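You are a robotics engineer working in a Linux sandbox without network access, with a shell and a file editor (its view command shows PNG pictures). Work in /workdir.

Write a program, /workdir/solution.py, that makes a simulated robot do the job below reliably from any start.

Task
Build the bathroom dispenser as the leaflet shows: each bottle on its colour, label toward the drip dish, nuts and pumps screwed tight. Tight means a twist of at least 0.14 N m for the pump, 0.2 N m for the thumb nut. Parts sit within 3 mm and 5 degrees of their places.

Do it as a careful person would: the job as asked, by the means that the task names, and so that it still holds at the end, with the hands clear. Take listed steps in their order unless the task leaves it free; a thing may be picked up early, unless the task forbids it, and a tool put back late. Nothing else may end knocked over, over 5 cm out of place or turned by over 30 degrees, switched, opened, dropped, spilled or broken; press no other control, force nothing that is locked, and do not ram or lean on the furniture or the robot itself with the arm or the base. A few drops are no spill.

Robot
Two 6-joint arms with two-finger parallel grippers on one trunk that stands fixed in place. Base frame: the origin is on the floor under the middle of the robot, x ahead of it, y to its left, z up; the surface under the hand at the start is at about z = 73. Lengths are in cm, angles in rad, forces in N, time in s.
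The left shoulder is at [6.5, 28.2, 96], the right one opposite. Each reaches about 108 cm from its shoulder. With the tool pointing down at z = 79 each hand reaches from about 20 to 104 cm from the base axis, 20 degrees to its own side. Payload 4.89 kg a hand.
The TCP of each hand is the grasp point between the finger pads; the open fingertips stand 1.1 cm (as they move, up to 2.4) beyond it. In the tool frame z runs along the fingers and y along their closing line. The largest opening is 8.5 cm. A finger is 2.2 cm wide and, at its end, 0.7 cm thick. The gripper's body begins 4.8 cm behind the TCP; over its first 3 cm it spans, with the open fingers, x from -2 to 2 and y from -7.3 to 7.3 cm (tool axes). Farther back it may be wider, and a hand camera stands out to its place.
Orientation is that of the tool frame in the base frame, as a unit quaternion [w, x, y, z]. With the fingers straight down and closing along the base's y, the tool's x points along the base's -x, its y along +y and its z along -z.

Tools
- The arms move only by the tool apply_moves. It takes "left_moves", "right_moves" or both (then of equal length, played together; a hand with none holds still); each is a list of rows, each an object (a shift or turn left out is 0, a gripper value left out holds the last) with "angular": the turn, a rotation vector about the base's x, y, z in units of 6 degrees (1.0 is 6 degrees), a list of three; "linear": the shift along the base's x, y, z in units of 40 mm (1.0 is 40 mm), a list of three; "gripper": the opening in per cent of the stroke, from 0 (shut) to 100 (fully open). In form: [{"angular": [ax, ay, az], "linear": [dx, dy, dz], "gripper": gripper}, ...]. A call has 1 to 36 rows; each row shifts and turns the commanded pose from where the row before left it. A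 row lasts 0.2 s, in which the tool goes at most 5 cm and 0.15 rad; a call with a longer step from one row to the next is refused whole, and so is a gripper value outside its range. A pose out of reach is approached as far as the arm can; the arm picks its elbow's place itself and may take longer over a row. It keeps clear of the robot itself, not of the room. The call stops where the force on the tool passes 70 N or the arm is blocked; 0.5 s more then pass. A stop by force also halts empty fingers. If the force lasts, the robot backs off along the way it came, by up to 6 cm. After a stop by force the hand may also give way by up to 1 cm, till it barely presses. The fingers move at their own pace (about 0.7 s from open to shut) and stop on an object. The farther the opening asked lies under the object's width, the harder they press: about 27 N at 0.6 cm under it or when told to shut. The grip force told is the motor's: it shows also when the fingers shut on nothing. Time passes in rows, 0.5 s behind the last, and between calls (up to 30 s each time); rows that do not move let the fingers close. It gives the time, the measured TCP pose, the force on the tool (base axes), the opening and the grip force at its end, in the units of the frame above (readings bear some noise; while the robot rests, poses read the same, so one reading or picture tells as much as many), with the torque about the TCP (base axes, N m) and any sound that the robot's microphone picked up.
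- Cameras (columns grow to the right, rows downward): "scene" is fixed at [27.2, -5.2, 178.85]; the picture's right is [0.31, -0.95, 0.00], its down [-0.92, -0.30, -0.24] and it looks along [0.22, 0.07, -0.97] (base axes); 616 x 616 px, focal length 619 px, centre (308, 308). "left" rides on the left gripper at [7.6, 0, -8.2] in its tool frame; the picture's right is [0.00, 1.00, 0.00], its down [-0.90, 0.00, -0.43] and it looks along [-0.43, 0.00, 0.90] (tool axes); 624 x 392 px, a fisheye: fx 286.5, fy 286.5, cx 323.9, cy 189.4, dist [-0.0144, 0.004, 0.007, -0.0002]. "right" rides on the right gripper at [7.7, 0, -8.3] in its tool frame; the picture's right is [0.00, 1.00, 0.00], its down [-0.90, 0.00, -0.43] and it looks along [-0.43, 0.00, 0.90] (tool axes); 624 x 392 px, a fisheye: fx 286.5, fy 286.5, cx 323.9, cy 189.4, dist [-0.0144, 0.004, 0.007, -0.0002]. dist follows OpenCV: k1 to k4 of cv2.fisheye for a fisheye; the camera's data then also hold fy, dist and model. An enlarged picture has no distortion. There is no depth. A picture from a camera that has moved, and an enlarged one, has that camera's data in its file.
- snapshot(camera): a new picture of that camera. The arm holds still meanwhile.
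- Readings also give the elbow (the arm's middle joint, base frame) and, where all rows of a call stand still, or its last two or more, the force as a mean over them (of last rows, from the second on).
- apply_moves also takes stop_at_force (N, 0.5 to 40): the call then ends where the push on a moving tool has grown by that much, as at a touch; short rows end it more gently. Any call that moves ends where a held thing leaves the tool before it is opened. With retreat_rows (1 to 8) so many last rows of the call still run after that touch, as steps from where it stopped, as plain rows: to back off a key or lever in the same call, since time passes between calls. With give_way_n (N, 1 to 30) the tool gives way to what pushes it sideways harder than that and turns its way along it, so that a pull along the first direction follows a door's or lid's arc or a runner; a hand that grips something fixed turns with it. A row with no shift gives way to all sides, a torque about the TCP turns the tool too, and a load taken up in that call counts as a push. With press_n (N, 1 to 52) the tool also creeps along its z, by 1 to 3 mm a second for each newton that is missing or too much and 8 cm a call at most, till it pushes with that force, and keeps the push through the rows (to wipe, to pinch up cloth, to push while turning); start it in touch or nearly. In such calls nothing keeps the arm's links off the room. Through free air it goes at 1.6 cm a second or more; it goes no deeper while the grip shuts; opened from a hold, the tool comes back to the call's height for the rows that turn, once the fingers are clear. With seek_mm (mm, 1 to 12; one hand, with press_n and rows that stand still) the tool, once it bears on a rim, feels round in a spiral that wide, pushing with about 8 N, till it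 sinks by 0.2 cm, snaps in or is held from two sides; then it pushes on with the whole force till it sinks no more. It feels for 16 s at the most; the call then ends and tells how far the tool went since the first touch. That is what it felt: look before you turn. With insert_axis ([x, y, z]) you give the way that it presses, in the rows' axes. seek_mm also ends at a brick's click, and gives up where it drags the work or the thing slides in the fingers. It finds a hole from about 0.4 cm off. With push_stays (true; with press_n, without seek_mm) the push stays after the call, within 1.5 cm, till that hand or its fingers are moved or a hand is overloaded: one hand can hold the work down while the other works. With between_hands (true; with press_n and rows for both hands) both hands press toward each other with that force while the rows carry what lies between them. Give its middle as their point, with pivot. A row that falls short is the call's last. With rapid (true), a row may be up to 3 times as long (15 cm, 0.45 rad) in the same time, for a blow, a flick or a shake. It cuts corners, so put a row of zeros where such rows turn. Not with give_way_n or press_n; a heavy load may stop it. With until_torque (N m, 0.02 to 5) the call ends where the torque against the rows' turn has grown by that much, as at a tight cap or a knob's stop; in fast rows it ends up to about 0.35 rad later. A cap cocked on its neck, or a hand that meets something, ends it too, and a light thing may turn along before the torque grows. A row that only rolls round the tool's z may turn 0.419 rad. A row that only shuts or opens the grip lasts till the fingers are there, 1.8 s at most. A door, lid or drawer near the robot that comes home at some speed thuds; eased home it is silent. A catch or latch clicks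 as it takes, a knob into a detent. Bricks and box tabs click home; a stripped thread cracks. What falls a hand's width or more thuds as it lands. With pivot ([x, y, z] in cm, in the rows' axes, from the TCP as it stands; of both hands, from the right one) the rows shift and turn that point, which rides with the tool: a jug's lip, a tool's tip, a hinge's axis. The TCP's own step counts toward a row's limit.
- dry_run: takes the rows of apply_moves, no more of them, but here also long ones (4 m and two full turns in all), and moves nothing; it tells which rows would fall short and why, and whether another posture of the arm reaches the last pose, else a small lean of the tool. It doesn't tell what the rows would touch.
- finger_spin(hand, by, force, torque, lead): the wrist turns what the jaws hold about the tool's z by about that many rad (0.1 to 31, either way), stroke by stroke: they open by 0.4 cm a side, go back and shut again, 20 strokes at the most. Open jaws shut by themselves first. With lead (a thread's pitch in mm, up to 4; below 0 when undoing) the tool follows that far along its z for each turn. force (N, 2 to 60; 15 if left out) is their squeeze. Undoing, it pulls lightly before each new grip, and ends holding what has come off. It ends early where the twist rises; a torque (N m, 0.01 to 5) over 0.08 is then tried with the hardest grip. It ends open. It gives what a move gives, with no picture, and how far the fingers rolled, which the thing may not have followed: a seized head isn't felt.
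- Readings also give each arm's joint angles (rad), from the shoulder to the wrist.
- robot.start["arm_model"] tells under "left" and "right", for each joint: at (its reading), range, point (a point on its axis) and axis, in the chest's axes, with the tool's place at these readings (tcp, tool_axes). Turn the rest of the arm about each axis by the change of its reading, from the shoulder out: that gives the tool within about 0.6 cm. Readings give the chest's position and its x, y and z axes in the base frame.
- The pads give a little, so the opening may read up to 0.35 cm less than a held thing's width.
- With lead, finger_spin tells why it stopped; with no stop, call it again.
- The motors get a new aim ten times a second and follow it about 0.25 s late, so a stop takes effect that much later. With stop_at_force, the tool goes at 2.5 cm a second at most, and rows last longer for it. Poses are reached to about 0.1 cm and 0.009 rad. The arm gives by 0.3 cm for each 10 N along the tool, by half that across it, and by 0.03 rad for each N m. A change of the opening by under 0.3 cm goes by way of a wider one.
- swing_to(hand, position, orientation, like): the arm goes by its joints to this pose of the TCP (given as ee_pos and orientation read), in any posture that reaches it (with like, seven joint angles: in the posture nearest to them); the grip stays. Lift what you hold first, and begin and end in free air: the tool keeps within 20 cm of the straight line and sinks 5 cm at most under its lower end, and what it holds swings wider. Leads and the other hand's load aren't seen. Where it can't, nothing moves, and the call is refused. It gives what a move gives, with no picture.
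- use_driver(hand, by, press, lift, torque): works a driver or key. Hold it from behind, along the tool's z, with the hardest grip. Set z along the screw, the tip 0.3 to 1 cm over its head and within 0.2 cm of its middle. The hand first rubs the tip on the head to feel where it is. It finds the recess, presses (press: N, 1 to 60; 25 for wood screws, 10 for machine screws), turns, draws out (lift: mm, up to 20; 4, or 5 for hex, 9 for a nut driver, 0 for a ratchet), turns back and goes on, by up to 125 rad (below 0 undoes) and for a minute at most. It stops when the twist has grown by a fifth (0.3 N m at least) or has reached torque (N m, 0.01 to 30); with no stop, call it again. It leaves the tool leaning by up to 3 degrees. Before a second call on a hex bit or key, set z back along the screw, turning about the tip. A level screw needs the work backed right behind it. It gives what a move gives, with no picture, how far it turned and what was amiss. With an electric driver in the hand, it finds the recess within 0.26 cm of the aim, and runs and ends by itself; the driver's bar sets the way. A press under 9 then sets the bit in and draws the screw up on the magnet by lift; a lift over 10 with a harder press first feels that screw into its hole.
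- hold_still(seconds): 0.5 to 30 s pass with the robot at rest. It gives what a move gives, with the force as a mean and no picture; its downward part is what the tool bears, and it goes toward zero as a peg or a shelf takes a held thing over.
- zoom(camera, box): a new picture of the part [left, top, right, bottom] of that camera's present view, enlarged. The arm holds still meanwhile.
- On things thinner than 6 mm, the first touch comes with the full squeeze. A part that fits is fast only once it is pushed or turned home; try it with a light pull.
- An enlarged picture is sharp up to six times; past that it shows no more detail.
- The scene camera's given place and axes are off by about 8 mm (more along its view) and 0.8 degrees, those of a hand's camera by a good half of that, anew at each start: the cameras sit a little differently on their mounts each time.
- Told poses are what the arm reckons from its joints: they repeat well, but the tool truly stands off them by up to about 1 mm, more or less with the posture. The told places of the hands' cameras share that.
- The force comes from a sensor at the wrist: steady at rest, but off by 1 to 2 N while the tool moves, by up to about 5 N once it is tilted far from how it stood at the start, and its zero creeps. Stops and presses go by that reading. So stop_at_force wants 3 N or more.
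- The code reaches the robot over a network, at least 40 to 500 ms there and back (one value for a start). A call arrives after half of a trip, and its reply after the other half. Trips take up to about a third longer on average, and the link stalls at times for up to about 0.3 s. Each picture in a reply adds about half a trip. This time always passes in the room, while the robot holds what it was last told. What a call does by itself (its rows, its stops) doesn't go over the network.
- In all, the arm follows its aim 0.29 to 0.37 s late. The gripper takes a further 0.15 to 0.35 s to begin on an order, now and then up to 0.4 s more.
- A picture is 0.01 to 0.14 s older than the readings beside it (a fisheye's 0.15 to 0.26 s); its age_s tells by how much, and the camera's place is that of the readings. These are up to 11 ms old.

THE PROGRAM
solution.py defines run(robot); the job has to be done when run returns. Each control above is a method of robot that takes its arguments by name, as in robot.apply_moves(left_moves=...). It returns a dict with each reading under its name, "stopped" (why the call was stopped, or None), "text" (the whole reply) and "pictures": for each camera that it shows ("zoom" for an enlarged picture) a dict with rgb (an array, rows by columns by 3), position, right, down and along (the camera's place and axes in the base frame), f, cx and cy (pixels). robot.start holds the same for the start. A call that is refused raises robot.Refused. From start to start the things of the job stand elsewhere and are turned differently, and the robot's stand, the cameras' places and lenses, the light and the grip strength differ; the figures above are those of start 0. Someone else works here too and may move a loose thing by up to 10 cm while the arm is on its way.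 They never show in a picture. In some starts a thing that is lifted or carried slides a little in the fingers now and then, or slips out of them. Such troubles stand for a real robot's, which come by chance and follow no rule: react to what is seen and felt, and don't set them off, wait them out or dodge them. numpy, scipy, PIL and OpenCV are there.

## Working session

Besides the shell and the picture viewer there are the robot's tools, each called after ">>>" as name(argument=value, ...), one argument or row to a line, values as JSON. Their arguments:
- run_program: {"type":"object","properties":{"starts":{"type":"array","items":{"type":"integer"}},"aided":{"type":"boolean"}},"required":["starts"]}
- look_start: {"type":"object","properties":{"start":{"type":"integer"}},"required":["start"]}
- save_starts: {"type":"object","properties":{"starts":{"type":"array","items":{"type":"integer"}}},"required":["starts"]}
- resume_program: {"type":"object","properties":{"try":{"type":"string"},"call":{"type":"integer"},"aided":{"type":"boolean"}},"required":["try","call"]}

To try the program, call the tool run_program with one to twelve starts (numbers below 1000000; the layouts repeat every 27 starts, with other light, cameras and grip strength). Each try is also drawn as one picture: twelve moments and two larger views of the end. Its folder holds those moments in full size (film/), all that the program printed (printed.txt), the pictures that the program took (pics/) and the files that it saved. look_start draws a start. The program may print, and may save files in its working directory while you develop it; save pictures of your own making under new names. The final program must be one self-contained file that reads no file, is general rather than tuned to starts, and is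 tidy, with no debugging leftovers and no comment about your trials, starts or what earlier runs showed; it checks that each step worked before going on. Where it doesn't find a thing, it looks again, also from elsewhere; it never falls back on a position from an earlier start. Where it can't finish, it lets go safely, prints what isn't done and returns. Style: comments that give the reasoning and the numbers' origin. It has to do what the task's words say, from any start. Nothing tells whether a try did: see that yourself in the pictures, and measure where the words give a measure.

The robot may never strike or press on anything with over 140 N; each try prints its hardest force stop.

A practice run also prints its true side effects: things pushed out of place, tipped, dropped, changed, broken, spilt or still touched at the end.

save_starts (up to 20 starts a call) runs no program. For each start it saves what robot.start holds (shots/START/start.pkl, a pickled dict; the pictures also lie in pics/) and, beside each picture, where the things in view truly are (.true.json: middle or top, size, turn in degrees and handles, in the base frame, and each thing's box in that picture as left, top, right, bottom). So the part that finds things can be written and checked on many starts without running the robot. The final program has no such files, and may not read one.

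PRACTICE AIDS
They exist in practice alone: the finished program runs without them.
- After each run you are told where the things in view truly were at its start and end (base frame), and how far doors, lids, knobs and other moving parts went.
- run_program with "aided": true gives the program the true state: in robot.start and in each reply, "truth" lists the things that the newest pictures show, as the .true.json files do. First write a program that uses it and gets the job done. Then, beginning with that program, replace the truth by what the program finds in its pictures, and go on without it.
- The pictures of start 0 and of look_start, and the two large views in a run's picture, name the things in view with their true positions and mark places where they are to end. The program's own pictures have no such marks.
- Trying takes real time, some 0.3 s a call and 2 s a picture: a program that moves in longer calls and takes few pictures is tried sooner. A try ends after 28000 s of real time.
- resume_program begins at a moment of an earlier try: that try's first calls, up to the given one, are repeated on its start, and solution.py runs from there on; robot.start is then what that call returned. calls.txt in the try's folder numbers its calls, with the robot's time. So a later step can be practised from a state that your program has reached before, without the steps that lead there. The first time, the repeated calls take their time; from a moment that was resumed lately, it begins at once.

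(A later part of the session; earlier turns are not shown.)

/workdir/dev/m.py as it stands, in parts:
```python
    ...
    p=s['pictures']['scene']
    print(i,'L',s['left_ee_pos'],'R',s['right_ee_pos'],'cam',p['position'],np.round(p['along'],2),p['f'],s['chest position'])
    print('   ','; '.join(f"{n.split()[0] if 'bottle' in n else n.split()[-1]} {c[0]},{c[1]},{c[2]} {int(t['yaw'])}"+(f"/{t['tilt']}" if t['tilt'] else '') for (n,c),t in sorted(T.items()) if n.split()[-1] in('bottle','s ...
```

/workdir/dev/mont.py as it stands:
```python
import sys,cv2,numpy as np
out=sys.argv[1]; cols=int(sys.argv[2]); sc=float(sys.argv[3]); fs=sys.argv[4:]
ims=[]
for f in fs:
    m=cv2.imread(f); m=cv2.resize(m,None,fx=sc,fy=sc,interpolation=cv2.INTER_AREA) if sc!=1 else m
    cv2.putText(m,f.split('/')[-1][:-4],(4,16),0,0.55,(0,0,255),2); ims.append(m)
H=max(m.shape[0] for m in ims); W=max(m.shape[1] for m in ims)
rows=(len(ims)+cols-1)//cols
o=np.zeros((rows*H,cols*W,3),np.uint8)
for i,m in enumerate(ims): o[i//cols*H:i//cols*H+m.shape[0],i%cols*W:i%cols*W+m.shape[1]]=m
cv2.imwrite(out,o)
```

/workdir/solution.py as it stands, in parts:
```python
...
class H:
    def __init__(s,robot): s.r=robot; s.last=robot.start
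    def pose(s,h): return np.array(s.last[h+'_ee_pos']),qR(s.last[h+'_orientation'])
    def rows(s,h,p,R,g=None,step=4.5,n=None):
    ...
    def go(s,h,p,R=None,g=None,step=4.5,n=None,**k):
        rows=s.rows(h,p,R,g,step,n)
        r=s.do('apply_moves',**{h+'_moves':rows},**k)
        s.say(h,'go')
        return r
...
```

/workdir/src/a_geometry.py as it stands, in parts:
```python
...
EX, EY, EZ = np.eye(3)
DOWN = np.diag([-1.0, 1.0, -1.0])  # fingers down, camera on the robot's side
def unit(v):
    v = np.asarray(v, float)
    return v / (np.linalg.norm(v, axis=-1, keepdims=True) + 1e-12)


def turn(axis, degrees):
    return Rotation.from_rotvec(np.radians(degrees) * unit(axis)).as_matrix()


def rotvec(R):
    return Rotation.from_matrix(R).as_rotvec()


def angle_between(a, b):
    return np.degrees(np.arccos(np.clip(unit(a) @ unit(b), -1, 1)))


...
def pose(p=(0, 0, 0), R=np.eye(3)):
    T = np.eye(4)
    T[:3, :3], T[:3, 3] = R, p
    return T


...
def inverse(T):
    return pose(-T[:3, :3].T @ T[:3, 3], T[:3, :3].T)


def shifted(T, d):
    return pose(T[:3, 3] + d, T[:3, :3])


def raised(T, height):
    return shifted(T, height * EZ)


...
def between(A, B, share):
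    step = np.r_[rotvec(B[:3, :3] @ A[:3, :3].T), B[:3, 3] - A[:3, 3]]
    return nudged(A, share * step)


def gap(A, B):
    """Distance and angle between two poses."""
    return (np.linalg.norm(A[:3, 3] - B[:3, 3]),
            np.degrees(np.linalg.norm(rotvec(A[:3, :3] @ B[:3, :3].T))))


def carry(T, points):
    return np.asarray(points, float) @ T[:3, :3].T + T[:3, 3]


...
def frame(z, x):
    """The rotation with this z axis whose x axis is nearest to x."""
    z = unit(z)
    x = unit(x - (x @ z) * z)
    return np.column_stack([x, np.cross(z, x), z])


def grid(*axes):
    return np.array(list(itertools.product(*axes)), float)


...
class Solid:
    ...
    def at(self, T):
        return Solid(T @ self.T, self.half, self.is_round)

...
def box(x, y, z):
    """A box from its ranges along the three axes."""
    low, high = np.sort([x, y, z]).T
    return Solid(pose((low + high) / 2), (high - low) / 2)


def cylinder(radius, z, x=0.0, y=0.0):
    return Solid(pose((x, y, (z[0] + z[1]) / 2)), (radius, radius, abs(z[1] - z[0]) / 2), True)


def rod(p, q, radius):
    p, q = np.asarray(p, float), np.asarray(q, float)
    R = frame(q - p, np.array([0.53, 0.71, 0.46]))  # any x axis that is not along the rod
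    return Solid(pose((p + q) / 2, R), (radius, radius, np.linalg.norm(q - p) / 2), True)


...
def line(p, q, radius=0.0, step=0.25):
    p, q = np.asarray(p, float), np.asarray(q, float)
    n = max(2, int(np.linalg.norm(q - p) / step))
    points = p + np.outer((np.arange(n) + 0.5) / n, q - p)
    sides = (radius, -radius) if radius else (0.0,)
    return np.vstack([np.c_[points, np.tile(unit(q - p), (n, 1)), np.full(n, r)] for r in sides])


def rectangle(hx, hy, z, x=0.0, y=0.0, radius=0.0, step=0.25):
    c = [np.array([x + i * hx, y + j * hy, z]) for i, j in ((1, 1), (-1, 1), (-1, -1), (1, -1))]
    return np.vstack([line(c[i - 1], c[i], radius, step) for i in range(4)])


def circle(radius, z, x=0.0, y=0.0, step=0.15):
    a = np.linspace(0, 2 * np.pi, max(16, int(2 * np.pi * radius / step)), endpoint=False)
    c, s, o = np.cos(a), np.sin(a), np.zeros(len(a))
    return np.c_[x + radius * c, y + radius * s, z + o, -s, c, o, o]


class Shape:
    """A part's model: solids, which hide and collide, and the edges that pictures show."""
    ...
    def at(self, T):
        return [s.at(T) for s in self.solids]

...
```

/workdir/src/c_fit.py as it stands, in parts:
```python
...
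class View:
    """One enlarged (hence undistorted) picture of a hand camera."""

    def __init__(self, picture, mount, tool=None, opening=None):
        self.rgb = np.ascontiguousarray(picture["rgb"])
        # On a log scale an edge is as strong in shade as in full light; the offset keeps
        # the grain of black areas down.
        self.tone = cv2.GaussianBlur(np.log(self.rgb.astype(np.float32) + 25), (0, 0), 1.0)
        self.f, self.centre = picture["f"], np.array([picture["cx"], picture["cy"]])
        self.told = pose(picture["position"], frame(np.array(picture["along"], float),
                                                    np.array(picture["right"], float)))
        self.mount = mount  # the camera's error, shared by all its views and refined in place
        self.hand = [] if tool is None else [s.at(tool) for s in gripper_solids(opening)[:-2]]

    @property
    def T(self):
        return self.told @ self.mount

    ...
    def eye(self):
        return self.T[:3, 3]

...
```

View /workdir/dev/m0.png

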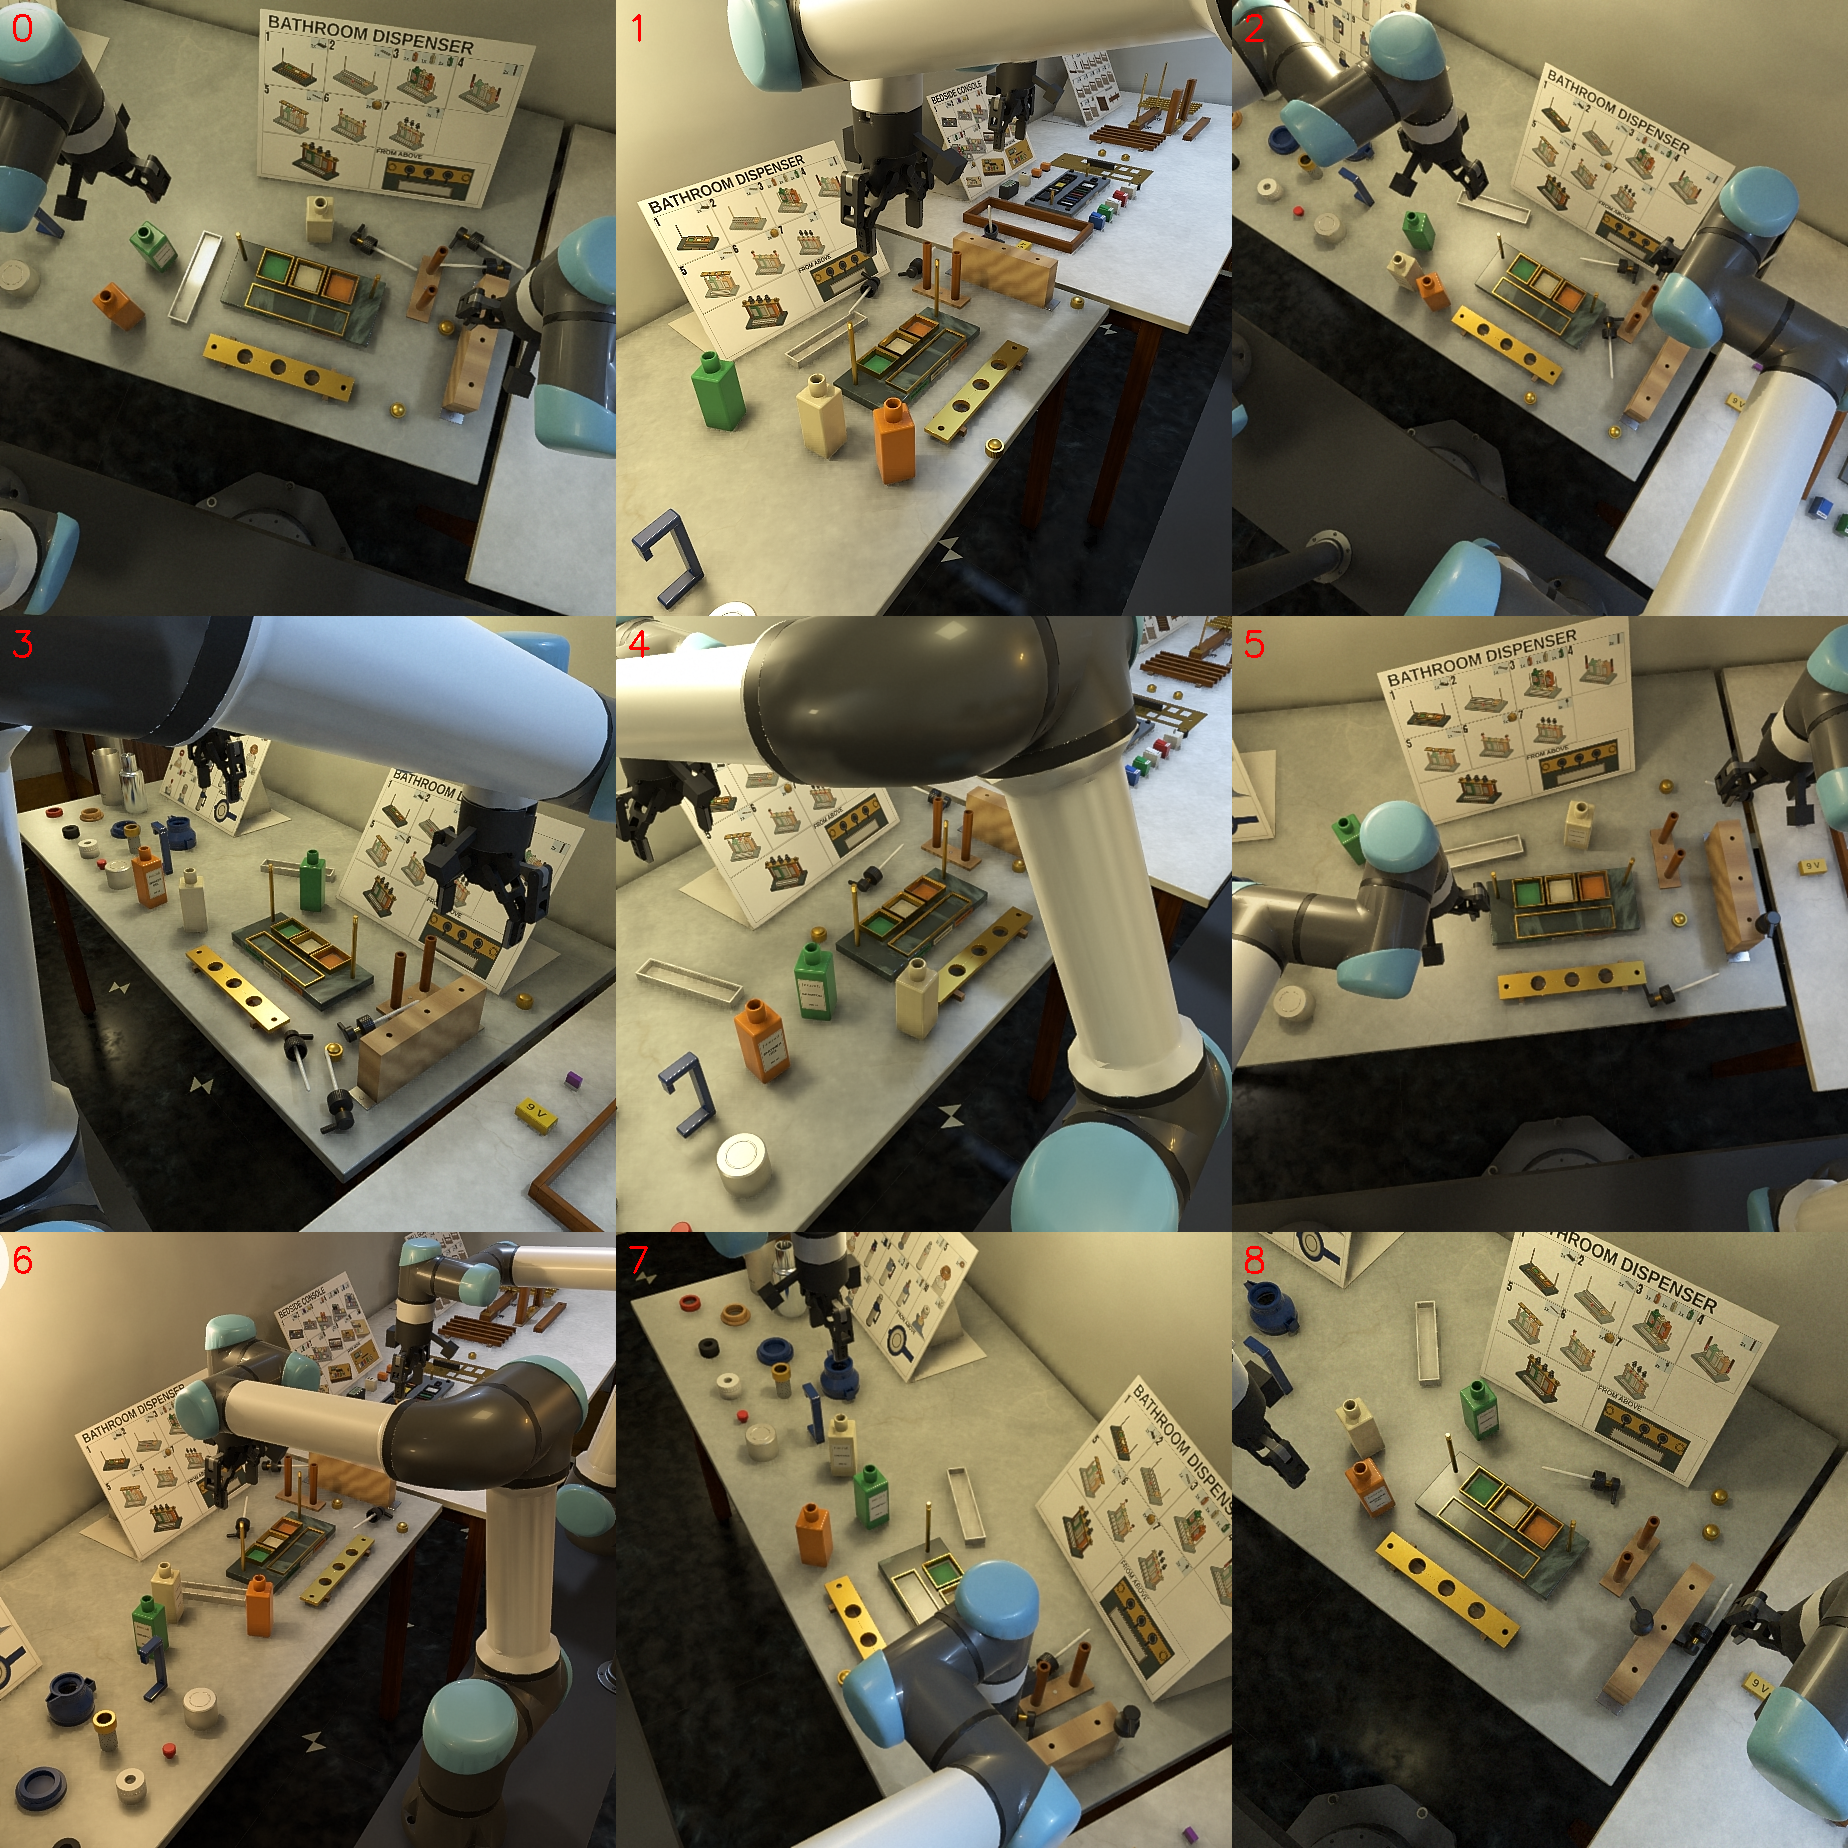

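```bash
cd /workdir; ls runs/006_start0/pics | grep zoom.png | head -40; F=$(ls runs/006_start0/pics/*zoom.png); python3 dev/mont.py dev/v.png 4 0.75 $(echo "$F" | sed -n '1p;3p;11p;15p;17p;18p;20p;22p;23p;25p;27p;30p')
```

```text
005_zoom.png
008_zoom.png
012_zoom.png
015_zoom.png
019_zoom.png
023_zoom.png
027_zoom.png
030_zoom.png
034_zoom.png
038_zoom.png
042_zoom.png
046_zoom.png
050_zoom.png
053_zoom.png
057_zoom.png
060_zoom.png
064_zoom.png
067_zoom.png
071_zoom.png
075_zoom.png
078_zoom.png
082_zoom.png
085_zoom.png
089_zoom.png
092_zoom.png
096_zoom.png
100_zoom.png
103_zoom.png
107_zoom.png
112_zoom.png
115_zoom.png
```

View /workdir/dev/v.png

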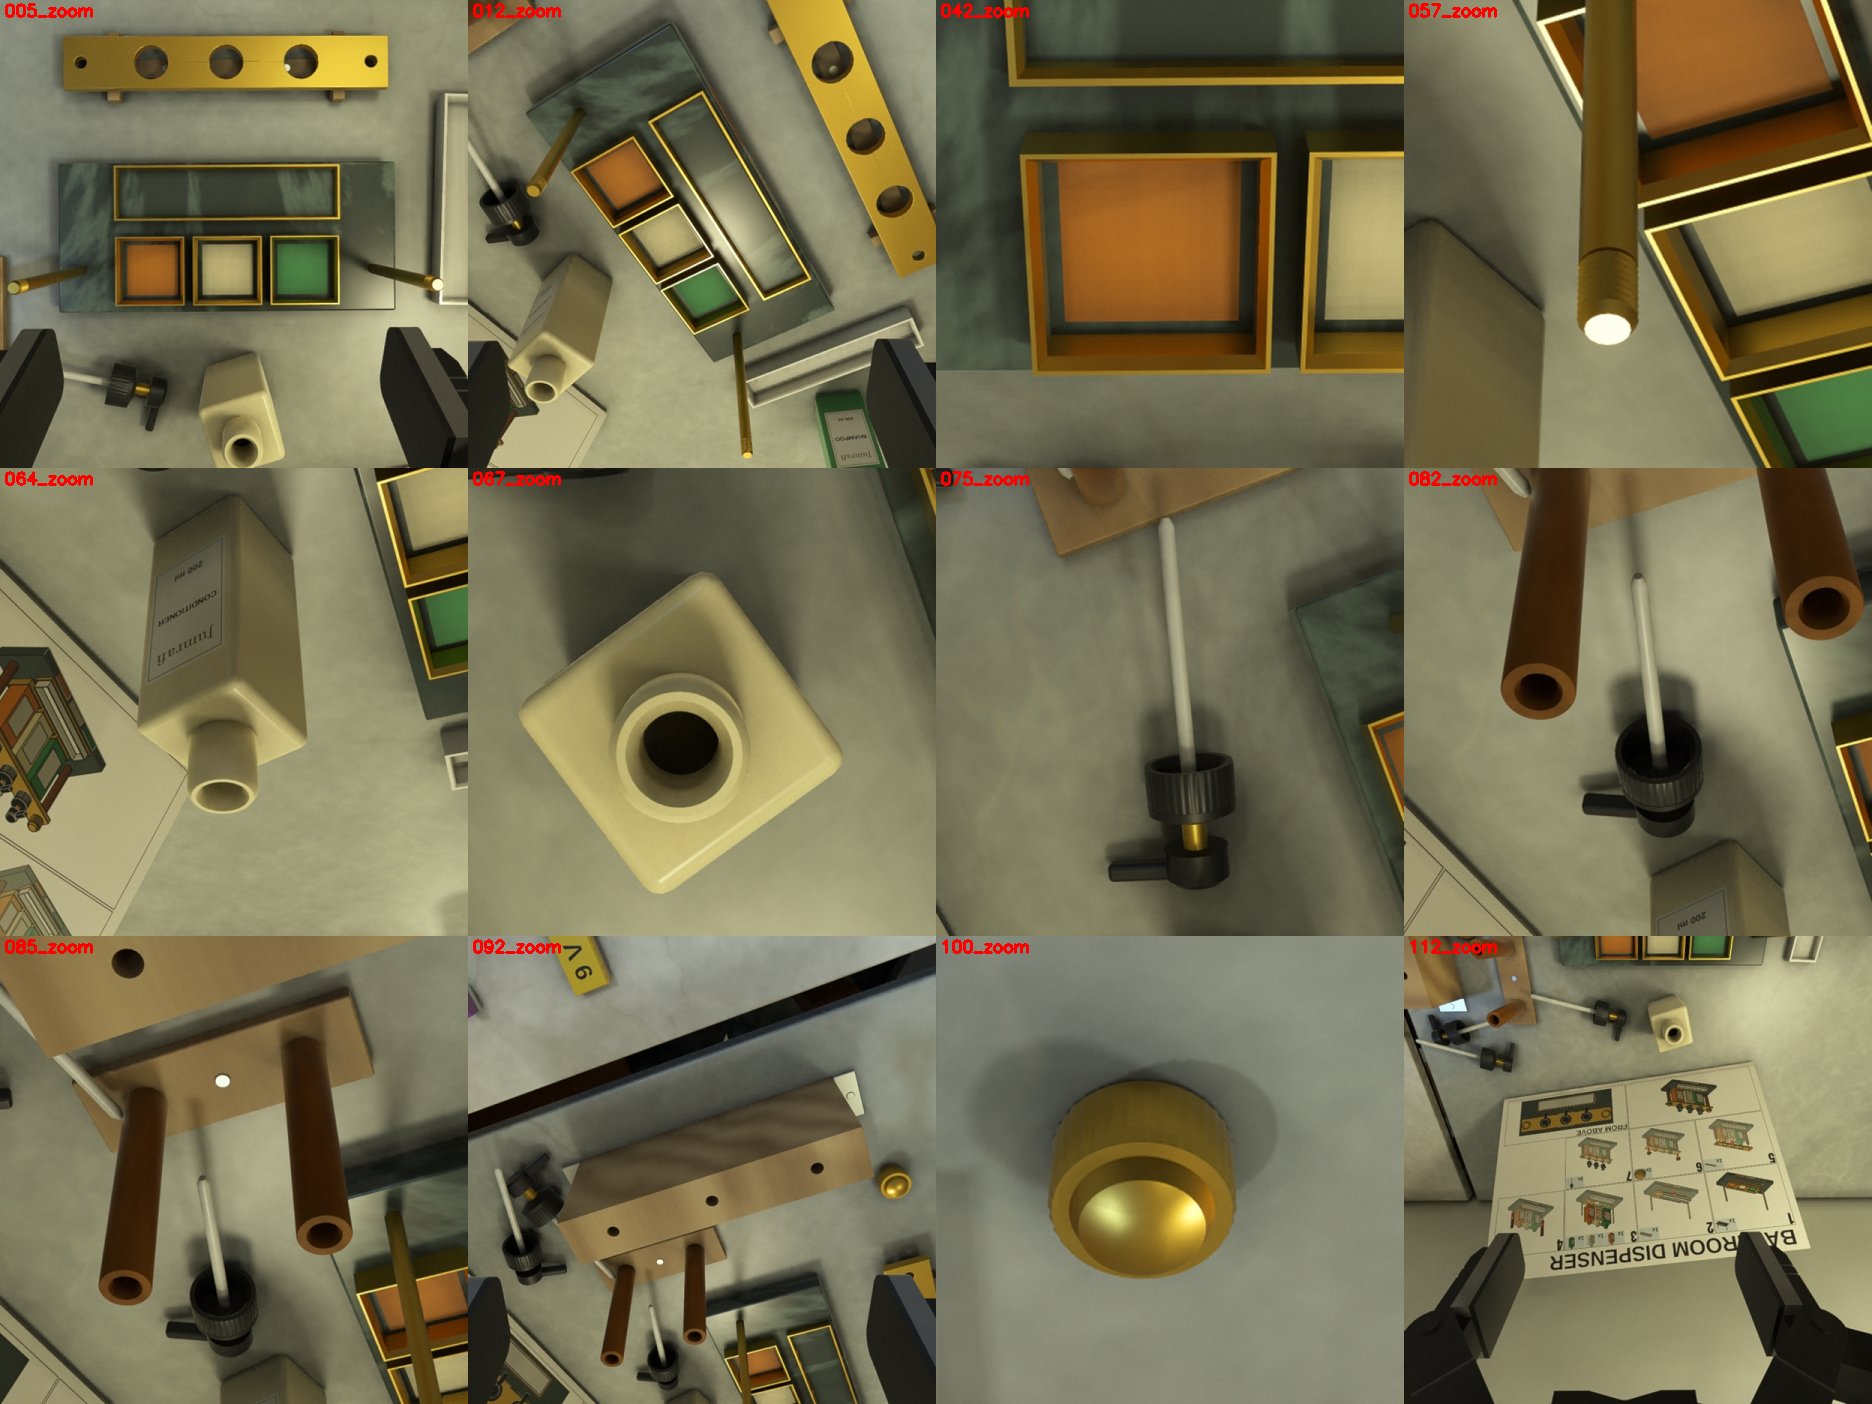

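```bash
cd /workdir; cat > src/b_models.py <<'E'


# ----------------------------------------------------------------------------
# Models. The sizes were measured by fitting these edges to calibrated pictures.
# Each origin is the middle of the underside, unless said otherwise.
# ----------------------------------------------------------------------------
def walls(hx, hy, thickness, z, x=0.0, y=0.0):
    return [wall for s in (-1, 1) for wall in (
        box((x + s * hx, x + s * (hx - thickness)), (y - hy, y + hy), z),
        box((x - hx, x + hx), (y + s * hy, y + s * (hy - thickness)), z))]


def rim(hx, hy, thickness, z, x=0.0, y=0.0):
    return np.vstack([rectangle(hx - inset, hy - inset, z, x, y) for inset in (0, thickness)])


def block(hx, hy, height):
    """The solid and the twelve edges of a block."""
    uprights = [line((x, y, 0), (x, y, height)) for x, y in grid((-hx, hx), (-hy, hy))]
    return (box((-hx, hx), (-hy, hy), (0, height)),
            np.vstack([rectangle(hx, hy, 0), rectangle(hx, hy, height), *uprights]))


# The base's x runs from the dish to the bottles, its y along the row of bottles.
PLATE, ROW_X, DISH_X = 2.0, 2.6, -3.5
POCKET_Y, POST_Y = (6.0, 0.0, -6.0), (11.6, -11.6)
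POST_TOP, SLEEVE_HEIGHT, BAR_THICKNESS, NECK_TOP = 14.4, 10.5, 0.8, 12.8

BASE = Shape(
    [box((-6, 6), (-13.5, 13.5), (0, PLATE)), *walls(2.18, 8.88, 0.19, (PLATE, 2.7), DISH_X),
     *[wall for y in POCKET_Y for wall in walls(2.68, 2.68, 0.14, (PLATE, 3.3), ROW_X, y)],
     *[cylinder(0.38, (PLATE, POST_TOP - 0.1), ROW_X, y) for y in POST_Y]],
    [rectangle(5.98, 13.47, PLATE, step=0.4), rim(2.18, 8.88, 0.19, 2.7, DISH_X),
     *[rim(2.68, 2.68, 0.14, 3.3, ROW_X, y) for y in POCKET_Y],
     *[rectangle(2.0, 2.0, PLATE, ROW_X, y) for y in POCKET_Y],
     *[line((ROW_X, y, PLATE), (ROW_X, y, 13), 0.38) for y in POST_Y],
     *[circle(0.29, POST_TOP, ROW_X, y) for y in POST_Y]])

DISH = Shape([*walls(1.8, 8.5, 0.27, (0, 1.8)), box((-1.8, 1.8), (-8.5, 8.5), (0, 0.25))],
             [rim(1.8, 8.5, 0.27, 1.8), rectangle(1.8, 8.5, 0, step=0.5)])

# The body is 4.6 square with edges rounded by 0.3; the label is on its -x face.
BOTTLE = Shape(
    [box((-2.0, 2.0), (-2.3, 2.3), (0.3, 10.1)), box((-2.3, 2.3), (-2.0, 2.0), (0.3, 10.1)),
     box((-2.0, 2.0), (-2.0, 2.0), (0, 10.4)), cylinder(1.2, (10.4, 12.65))],
    [rectangle(2.0, 2.0, 10.1, radius=0.3), rectangle(2.0, 2.0, 0.3, radius=0.3),
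     *[line((x, y, 0.5), (x, y, 10), 0.3) for x, y in grid((-2.0, 2.0), (-2.0, 2.0))],
     circle(0.87, NECK_TOP), circle(1.2, 12.66), line((0, 0, 10.6), (0, 0, 12.6), 1.2)])

SLEEVE = Shape([cylinder(0.875, (0, SLEEVE_HEIGHT))],
               [*[circle(r, z) for r in (0.875, 0.56) for z in (0, SLEEVE_HEIGHT)],
                line((0, 0, 0.1), (0, 0, SLEEVE_HEIGHT - 0.1), 0.875)])

BAR = Shape([block(2.1, 13.0, BAR_THICKNESS)[0]],
            [block(2.1, 13.0, BAR_THICKNESS)[1],
             *[circle(1.36, z, 0, y) for y in POCKET_Y for z in (0, BAR_THICKNESS)],
             *[circle(0.47, z, 0, y, 0.1) for y in POST_Y for z in (0, BAR_THICKNESS)]])

NUT = Shape([cylinder(1.32, (0, 1.39)), cylinder(0.9, (1.39, 1.74))],
            [circle(1.3, 0), circle(1.3, 1.39), circle(1.04, 1.39), circle(0.9, 1.74),
             line((0, 0, 0.1), (0, 0, 1.3), 1.32, 0.15)])

# The pump's origin is the middle of its collar's lower rim; its spout points along x.
TUBE_LENGTH = 8.85
PUMP = Shape(
    [cylinder(1.62, (0, 1.8)), cylinder(0.26, (-TUBE_LENGTH, 0)), cylinder(0.45, (1.8, 3.2)),
     cylinder(1.18, (3.2, 4.4)), rod((1.1, 0, 4.05), (3.35, 0, 4.05), 0.38)],
    [line((0, 0, -8.6), (0, 0, 0), 0.26), circle(0.15, -TUBE_LENGTH), circle(1.62, 0),
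     circle(1.62, 1.8), line((0, 0, 0.1), (0, 0, 1.7), 1.62, 0.15),
     line((0, 0, 1.9), (0, 0, 3.1), 0.45, 0.15), circle(1.18, 3.2), circle(1.18, 4.4),
     line((0, 0, 3.3), (0, 0, 4.3), 1.18, 0.15), line((1.2, 0, 4.05), (3.2, 0, 4.05), 0.38, 0.15),
     line((3.35, -0.25, 4.05), (3.35, 0.25, 4.05), step=0.1),
     line((3.35, 0, 3.8), (3.35, 0, 4.3), step=0.1)])

# What else stands near the job: the holders of the pumps, the sleeves and the bar, and the leaflet.
RACK = Shape([block(11.0, 2.0, 9.4)[0], box((-12.6, 12.6), (-1.6, 1.6), (0, 0.3))],
             [block(11.0, 2.0, 9.4)[1], *[circle(0.4, 9.4, x) for x in (-7.5, 0, 7.5)]])
BOARD_HEIGHT, STAND_HEIGHT = 0.8, 1.2
BOARD = Shape([block(6.0, 2.0, BOARD_HEIGHT)[0], *[cylinder(0.45, (0, 4.0), x) for x in (-3.5, 3.5)]],
              [block(6.0, 2.0, BOARD_HEIGHT)[1]])
STAND = [box((-1.2, 1.2), (-10, 10), (-STAND_HEIGHT, 0)),
         *[box((-2.9, 2.9), (y - 0.7, y + 0.7), (-STAND_HEIGHT, 0.4)) for y in (-9, 9)]]
# An A3 sheet that leans back by 30 degrees; the origin lies under its lower edge.
SHEET = pose((0, 0, 0.6), turn(EY, 30))
LEAFLET = Shape([box((0, 0.3), (-21, 21), (-0.6, 29.7)).at(SHEET), box((1, 15), (-21, 21), (0, 1))],
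                [line(*carry(SHEET, ends), step=0.5) for ends in (
                    [(0, -21, 0), (0, 21, 0)], [(0, -21, 0), (0, -21, 12)], [(0, 21, 0), (0, 21, 12)])])

FULL_OPENING = 8.53


def fingertip(opening):
    """How far the tips stand beyond the TCP: they swing forward on an arc as they shut."""
    return np.interp(opening, (0, 3.4, 6.0, FULL_OPENING), (2.4, 2.28, 1.88, 1.1))


def gripper_solids(opening):
    """The hand in the tool frame, from the fingertips back; the last two carry the camera."""
    h, tip = opening / 2, fingertip(opening)
    root, knuckle = tip - 3.75, 6.3 + 0.12 * opening
    fingers = [box((-x, x), (s * h, s * y), z) for x, y, z in (
        (1.1, h + 0.9, (tip - 1.2, tip)), (1.1, h + 1.25, (root, tip - 1.2)),
        (1.4, h + 2.3, (root - 1.0, root)), (1.95, min(h + 4.2, knuckle), (-4.8, root - 1.0)))
        for s in (-1, 1)]
    return fingers + [box((-1.95, 1.95), (-knuckle, knuckle), (-9.3, -4.8)),
                      cylinder(3.9, (-16, -8.0)), box((-5.3, -3), (-2.5, 2.5), (-12.2, -7.8)),
                      box((3, 7), (-1.5, 1.5), (-15, -10)), box((6.0, 10), (-2.3, 2.3), (-12, -7.6))]


@functools.cache
def gripper_skin(opening):
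    """Points on the hand, and the room each wants: the fingers are known best."""
    solids = gripper_solids(opening)
    steps = [0.4] * 2 + [0.6] * 2 + [0.8] * 4 + [1.3] * 5
    skins = [solid.skin(step) for solid, step in zip(solids, steps)]
    room = [np.full(len(skin), 0.6 * (step - 0.4)) for skin, step in zip(skins, steps)]
    return np.vstack(skins), np.concatenate(room)


def clearance(points, room, solids, far=3.0):
    """For each row of points the least distance to the solids, less the points' room."""
    result = np.full(len(points), far)
    reach = far + room.max()
    low, high = points.min(1) - reach, points.max(1) + reach
    for solid in solids:
        middle, half = solid.T[:3, 3], np.abs(solid.T[:3, :3]) @ solid.half
        rows = np.flatnonzero(((low < middle + half) & (high > middle - half)).all(1))
        if len(rows):
            i, j = np.nonzero((np.abs(points[rows] - middle) < half + reach).all(2))
            np.minimum.at(result, rows[i], solid.distance(points[rows[i], j]) - room[j])
    return result
E
sed -i '1s/.*/import functools\nimport itertools/' src/a_geometry.py
cat > src/d_arm.py <<'E'


# ----------------------------------------------------------------------------
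# The arms
# ----------------------------------------------------------------------------
class Trouble(Exception):
    """A step went wrong; the caller looks again and tries anew."""


def carry_all(poses, points):
    return points @ np.swapaxes(poses[:, :3, :3], 1, 2) + poses[:, None, :3, 3]


class Arm:
    """One arm with its gripper and camera. Poses are in the frame that both arms share."""

    ROLL_LIMIT = 164.0  # the last joint stops at 170 degrees

    def __init__(self, scene, name):
        self.scene, self.name, self.side = scene, name, 1 if name == "left" else -1
        start = scene.readings
        model = start["arm_model"][name]
        point, axis = np.array(model["point"]), np.array(model["axis"])
        self.root = point[0] + start["chest position"]
        self.upper = np.linalg.norm(np.cross(point[3] - point[1], axis[1]))
        self.fore = np.linalg.norm(np.cross(point[4] - point[3], axis[1]))
        self.inward = abs((point[5] - point[0]) @ axis[1])
        self.wrist = abs((point[6] - point[5]) @ axis[5])
        self.hand = np.linalg.norm(np.cross(model["tcp"] - point[5], axis[5]))
        self.limits = np.array(model["range"])
        self.offset = np.zeros(3)  # what the told positions lack, found by calibration
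        self.mount = np.eye(4)
        self.lens = start["pictures"][name]
        self.camera = inverse(self.tool) @ View(self.lens, self.mount).told
        self.load = None  # the part in the fingers
        self.other = None

    def read(self, key):
        return np.array(self.scene.readings[f"{self.name}_{key}"], float)

    @property
    def tool(self):
        w, *xyz = self.read("orientation")
        return pose(self.read("ee_pos") + self.offset, Rotation.from_quat([*xyz, w]).as_matrix())

    @property
    def opening(self):
        return float(np.clip(self.read("opening"), 0, FULL_OPENING))

    # -- kinematics --
    def plane(self, wrist, z):
        """The arm's forward direction, the normal of its plane, and the second wrist axis."""
        r = wrist - self.root
        lean = np.arcsin(np.minimum(self.inward / np.hypot(r[:, 0], r[:, 1]), 1))
        psi = np.arctan2(r[:, 1], r[:, 0]) + self.side * lean
        forward = np.c_[np.cos(psi), np.sin(psi), 0 * psi]
        normal = np.cross(EZ, forward)
        return forward, normal, unit(np.cross(z, normal))

    def posture(self, poses):
        """For each pose: whether the arm reaches it in its elbow-up posture, the roll of
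        the last joint, and the chain of points from the elbow to the flange."""
        poses = np.reshape(poses, (-1, 4, 4))
        x, z = poses[:, :3, 0], poses[:, :3, 2]
        wrist = poses[:, :3, 3] - self.hand * z
        forward, normal, axis = self.plane(wrist, z)
        end = wrist - self.wrist * axis + self.side * self.inward * normal
        r, h = ((end - self.root) * forward).sum(1), end[:, 2] - self.root[2]
        a, b = self.upper, self.fore
        bend = np.arccos(np.clip((r * r + h * h - a * a - b * b) / (2 * a * b), -1, 1))
        lift = np.arctan2(r, h) - np.arctan2(b * np.sin(bend), a + b * np.cos(bend))
        pitch = lift + bend - np.arctan2(-axis[:, 2], (axis * forward).sum(1))
        roll = np.degrees(np.arctan2((np.cross(x, axis) * z).sum(1), -(x * axis).sum(1)))
        # Keep away from the stretched elbow and from the wrist's singular, sideways pose.
        ok = (bend > 0.3) & (np.abs((z * normal).sum(1)) < 0.9) & (np.abs(roll) < self.ROLL_LIMIT)
        for angle, (low, high) in zip((lift, bend, pitch), self.limits[[1, 3, 4]]):
            ok &= (angle > low + 0.1) & (angle < high - 0.1)
        elbow = self.root + a * (np.sin(lift)[:, None] * forward + np.cos(lift)[:, None] * EZ)
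        return ok, roll, np.stack([elbow, end, wrist - self.wrist * axis, wrist, wrist + 8 * z], 1)

    def roll_at(self, T):
        return self.posture(T)[1][0]

    def solids(self):
        """The arm as it stands; its joint housings are 12 cm wide."""
        chain = self.posture(self.tool)[2][0]
        links = [rod(p - 5 * unit(q - p), q + 5 * unit(q - p), 6.0) for p, q in zip(chain, chain[1:4])]
        return (links + [rod(chain[3], chain[4], 5.0)]
                + [solid.at(self.tool) for solid in gripper_solids(self.opening)])

    def room(self, poses, opening, solids, load=None):
        """The clearance of arm, hand and load points at each pose; -9 where it is out of reach."""
        poses = np.reshape(poses, (-1, 4, 4))
        ok, _, chain = self.posture(poses)
        result = np.full(len(poses), -9.0)
        if ok.any():
            skin, room = gripper_skin(round(opening, 1))
            if load is not None:
                skin, room = np.vstack([skin, load]), np.r_[room, np.zeros(len(load))]
            share = np.linspace(0, 1, 6)[:, None, None, None]
            links = np.concatenate(share * chain[ok, 1:] + (1 - share) * chain[ok, :-1], axis=1)
            result[ok] = np.minimum(clearance(carry_all(poses[ok], skin), room, solids),
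                                    clearance(links, np.full(links.shape[1], 6.5), solids))
        return result

    def stretch(self, A, B, step=4.5):
        """Poses from A to B. The roll goes the way that the last joint can, and a sine
        profile eases both ends, since the arm follows late and would cut corners."""
        rolls = self.posture([A, B])[1]
        swing = angle_between(A[:3, 2], B[:3, 2])
        pivot = unit(np.cross(A[:3, 2], B[:3, 2])) * np.radians(swing)
        n = int(max(gap(A, B)[0] / step, swing / 8, abs(rolls[1] - rolls[0]) / 8)) + 1
        while True:
            s = np.arange(n + 1) / n
            s = s - 0.5 * np.sin(2 * np.pi * s) / (2 * np.pi) * min(1, 6 / n)
            p = A[:3, 3] + np.outer(s, B[:3, 3] - A[:3, 3])
            z = Rotation.from_rotvec(np.outer(s, pivot)).apply(A[:3, 2].copy())
            roll = np.radians(rolls[0] + s * (rolls[1] - rolls[0]))
            x = Rotation.from_rotvec(roll[:, None] * z).apply(-self.plane(p - self.hand * z, z)[2])
            poses = [pose(pi, frame(zi, xi)) for pi, zi, xi in zip(p, z, x)]
            # A row may go 5 cm and 8.6 degrees.
            if n > 150 or all(np.less(gap(a, b), (4.9, 8.4)).all() for a, b in zip(poses, poses[1:])):
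                return poses[1:]
            n += 1

    # -- moves --
    def call(self, control, **arguments):
        try:
            reply = getattr(self.scene.robot, control)(**arguments)
        except self.scene.robot.Refused as refusal:
            raise Trouble(f"{control} was refused: {refusal}")
        if f"{self.name}_ee_pos" in reply:
            self.scene.readings = reply
        return reply

    def play(self, poses, opening=None, rest=0, **options):
        """Go through the poses, one row each, and rest; return why the arm stopped, if it did."""
        rows = [{"linear": ((b[:3, 3] - a[:3, 3]) / 4).tolist(),
                 "angular": (np.degrees(rotvec(b[:3, :3] @ a[:3, :3].T)) / 6).tolist()}
                for a, b in zip([self.tool, *poses], poses)] + [{} for _ in range(rest)]
        if opening is not None:
            rows[0]["gripper"] = float(np.clip(100 * opening / FULL_OPENING, 0, 100))
        for first in range(0, len(rows), 36):
            stopped = self.call("apply_moves", **{f"{self.name}_moves": rows[first:first + 36]},
                                **options)["stopped"]
            if stopped:
                return stopped
        return None

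    def grip(self, opening):
        self.play([], opening, rest=1)

    def straight(self, goal, step, **options):
        start = self.tool
        distance, angle = gap(start, goal)
        n = int(max(distance / step, angle / 8)) + 1
        return self.play([between(start, goal, (k + 1) / n) for k in range(n)], **options)

    def route(self, start, goal, opening):
        """A clear way to the goal: direct, or else up, across and down."""
        solids = self.scene.solids(without=self.load) + self.other.solids()
        load = None if self.load is None else carry(self.load.in_hand, self.load.shape.skin(0.8))
        ends = self.room([start, goal], opening, solids, load)
        if ends[1] < 0:
            return None
        top = max(start[2, 3], goal[2, 3])
        ways = [[]] + [[shifted(T, (top + lift - T[2, 3]) * EZ - back * unit(T[:3, 3] - self.root) * (1, 1, 0))
                        for T in (start, goal)]
                       for lift, back in grid((0, 5, 10, 16, 24), (0, 8, 18))]
        for vias in ways:
            stops = [start, *vias, goal]
            legs = [self.stretch(a, b) for a, b in zip(stops, stops[1:]) if max(gap(a, b)) > 0.01]
            poses = [T for leg in legs for T in leg + leg[-1:]][:-1] or [goal]
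            fine = np.array([between(a, b, s) for a, b in zip([start, *poses], poses) for s in (0.5, 1)])
            # 2 cm of room, except near an end that has less itself.
            near = [end - 0.1 + 0.25 * np.linalg.norm(fine[:, :3, 3] - T[:3, 3], axis=1)
                    for end, T in zip(ends, (start, goal))]
            if (self.room(fine, opening, solids, load) >= np.minimum(2.0, np.minimum(*near))).all():
                return poses
        return None

    def travel(self, goal, opening=None):
        widest = self.opening if opening is None else max(opening, self.opening)
        poses = self.route(self.tool, goal, widest) or self.route(self.tool, goal, opening or widest)
        if poses is None:
            raise Trouble(f"the {self.name} arm has no clear way")
        stopped = self.play(poses, opening, rest=2)
        if stopped or not np.less(gap(self.tool, goal), (1.0, 3.0)).all():
            raise Trouble(f"the {self.name} arm did not arrive ({stopped})")

    # -- the camera --
    def viewpoint(self, target, distance, azimuth, elevation):
        """The tool pose from which the camera looks at the target in this direction."""
        R = turn(EZ, azimuth) @ turn(EY, elevation) @ frame(EX, EY)
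        return pose(target - distance * R[:, 2], R) @ inverse(self.camera)

    def shoot(self, target=None, radius=0.0):
        """An enlarged picture of the ball round the target, or of the view's whole middle."""
        lens = self.lens
        size = np.array(lens["rgb"].shape[1::-1])
        middle, half = np.array([lens["cx"], lens["cy"]]), 160.0
        if target is not None:
            x = carry(inverse(self.tool @ self.camera @ self.mount), target)
            # In the fisheye the distance from the centre is the angle; 52 px is sixfold.
            middle = middle + lens["f"] * np.radians(angle_between(x, EZ)) * unit(x[:2])
            half = np.clip(lens["f"] * np.arctan2(radius, np.linalg.norm(x)), 52, 180)
        middle = np.clip(middle, half, size - half)
        box_ = np.rint(np.r_[middle - half, middle + half]).astype(int).tolist()
        picture = self.call("zoom", camera=self.name, box=box_)["pictures"]["zoom"]
        view = View(picture, self.mount, self.offset)
        view.hand = [solid.at(self.tool) for solid in gripper_solids(self.opening)[:-2]]
        return view
E
python3 - <<'E'
import re
p='/workdir/src/c_fit.py'; s=open(p).read()
s=s.replace('def __init__(self, picture, mount, tool=None, opening=None):','def __init__(self, picture, mount, offset=(0, 0, 0)):')
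s=s.replace('''        self.mount = mount  # the camera's error, shared by all its views and refined in place
        self.hand = [] if tool is None else [s.at(tool) for s in gripper_solids(opening)[:-2]]
''','''        # The camera's and the arm's errors are shared by all its views and refined in place.
        self.mount, self.offset = mount, offset
        self.hand = []  # the robot's solids that may be in the way
''')
s=s.replace('return self.told @ self.mount','return shifted(self.told @ self.mount, self.offset)')
open(p,'w').write(s)
E
cat > dev/build.py <<'E'
"""python3 dev/build.py [extra dev files...] : src/*.py (+extras) -> solution.py"""
import glob,sys
t=''.join(open(f).read() for f in sorted(glob.glob('/workdir/src/*.py')))
for f in sys.argv[1:]: t+='\n\n'+open('/workdir/dev/'+f).read()
compile(t,'solution.py','exec')
open('/workdir/solution.py','w').write(t); print(len(t.split('\n')),'lines')
E
cat > dev/s1.py <<'E'
import pickle,time
class Scene:
    def __init__(s,robot): s.robot=robot; s.readings=robot.start
    def solids(s,without=None): return [box((20,140),(-150,150),(60,73)),box((30,100),(-60,60),(73,88))]
def run(robot):
    t0=time.time()
    sc=Scene(robot); L,R=Arm(sc,'left'),Arm(sc,'right'); L.other,R.other=R,L
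    print(L.upper,L.fore,L.inward,L.wrist,L.hand,L.root,L.roll_at(L.tool),np.degrees(L.read('joint angles')))
    log=[];truth={}
    def note():
        for t in sc.readings.get('truth',[]): truth[(t['name'],tuple(np.round(np.array(t['centre'])/2)))]=t
    def shoot(a,tag):
        v=a.shoot(); log.append(dict(arm=a.name,tag=tag,tool=a.tool,opening=a.opening)); note()
    note()
    for a in (L,R):
        a.straight(raised(a.tool,112-a.tool[2,3]),4)
    for a in (L,R):
        a.travel(a.viewpoint(np.array([62,a.side*12,73.]),50,-a.side*15,75)); shoot(a,'first')
        a.travel(pose((38,a.side*50,112),DOWN))
    B=[t for t in truth.values() if t['name']=='dispenser base']
    b=np.array(B[0]['centre']);b[2]=73
    for a in (L,R):
        s=a.side
        for d,az,el in ((36,-s*90,65),(42,-s*40,50),(38,0,88),(36,s*60,70),(40,s*100,80)):
            T=a.viewpoint(b+(0,0,4),d,az,el)
            try: a.travel(T); shoot(a,'cal')
            except Trouble as e: print('cal',a.name,az,el,e,a.posture(T)[:2])
        for x,y in ((-12,14),(14,14),(14,35),(-12,35)):
            for el in (85,75,65,55):
                T=a.viewpoint(b+(x,s*y,0),42/np.sin(np.radians(el)),0,el if x<0 else el-5)
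                if a.posture(T)[0][0]: break
            try: a.travel(T); shoot(a,'survey')
            except Trouble as e: print('survey',a.name,x,y,e)
        a.travel(a.viewpoint(b+(2.6,0,15),50,-s*70,30)); 
        v=a.shoot(b+(2,0,8),17); log.append(dict(arm=a.name,tag='watch',tool=a.tool,opening=a.opening))
        print('roll',a.roll_at(a.tool),np.degrees(a.read('joint angles')).round(),a.posture(a.tool)[2][0].round(1),a.read('elbow'))
    pickle.dump((log,list(truth.values()),{k:v for k,v in robot.start.items()}),open('log.pkl','wb'))
    print('clock',sc.readings['clock'],'real',time.time()-t0,time.ctime(t0))
E
python3 dev/build.py s1.py
```

```text
765 lines
```

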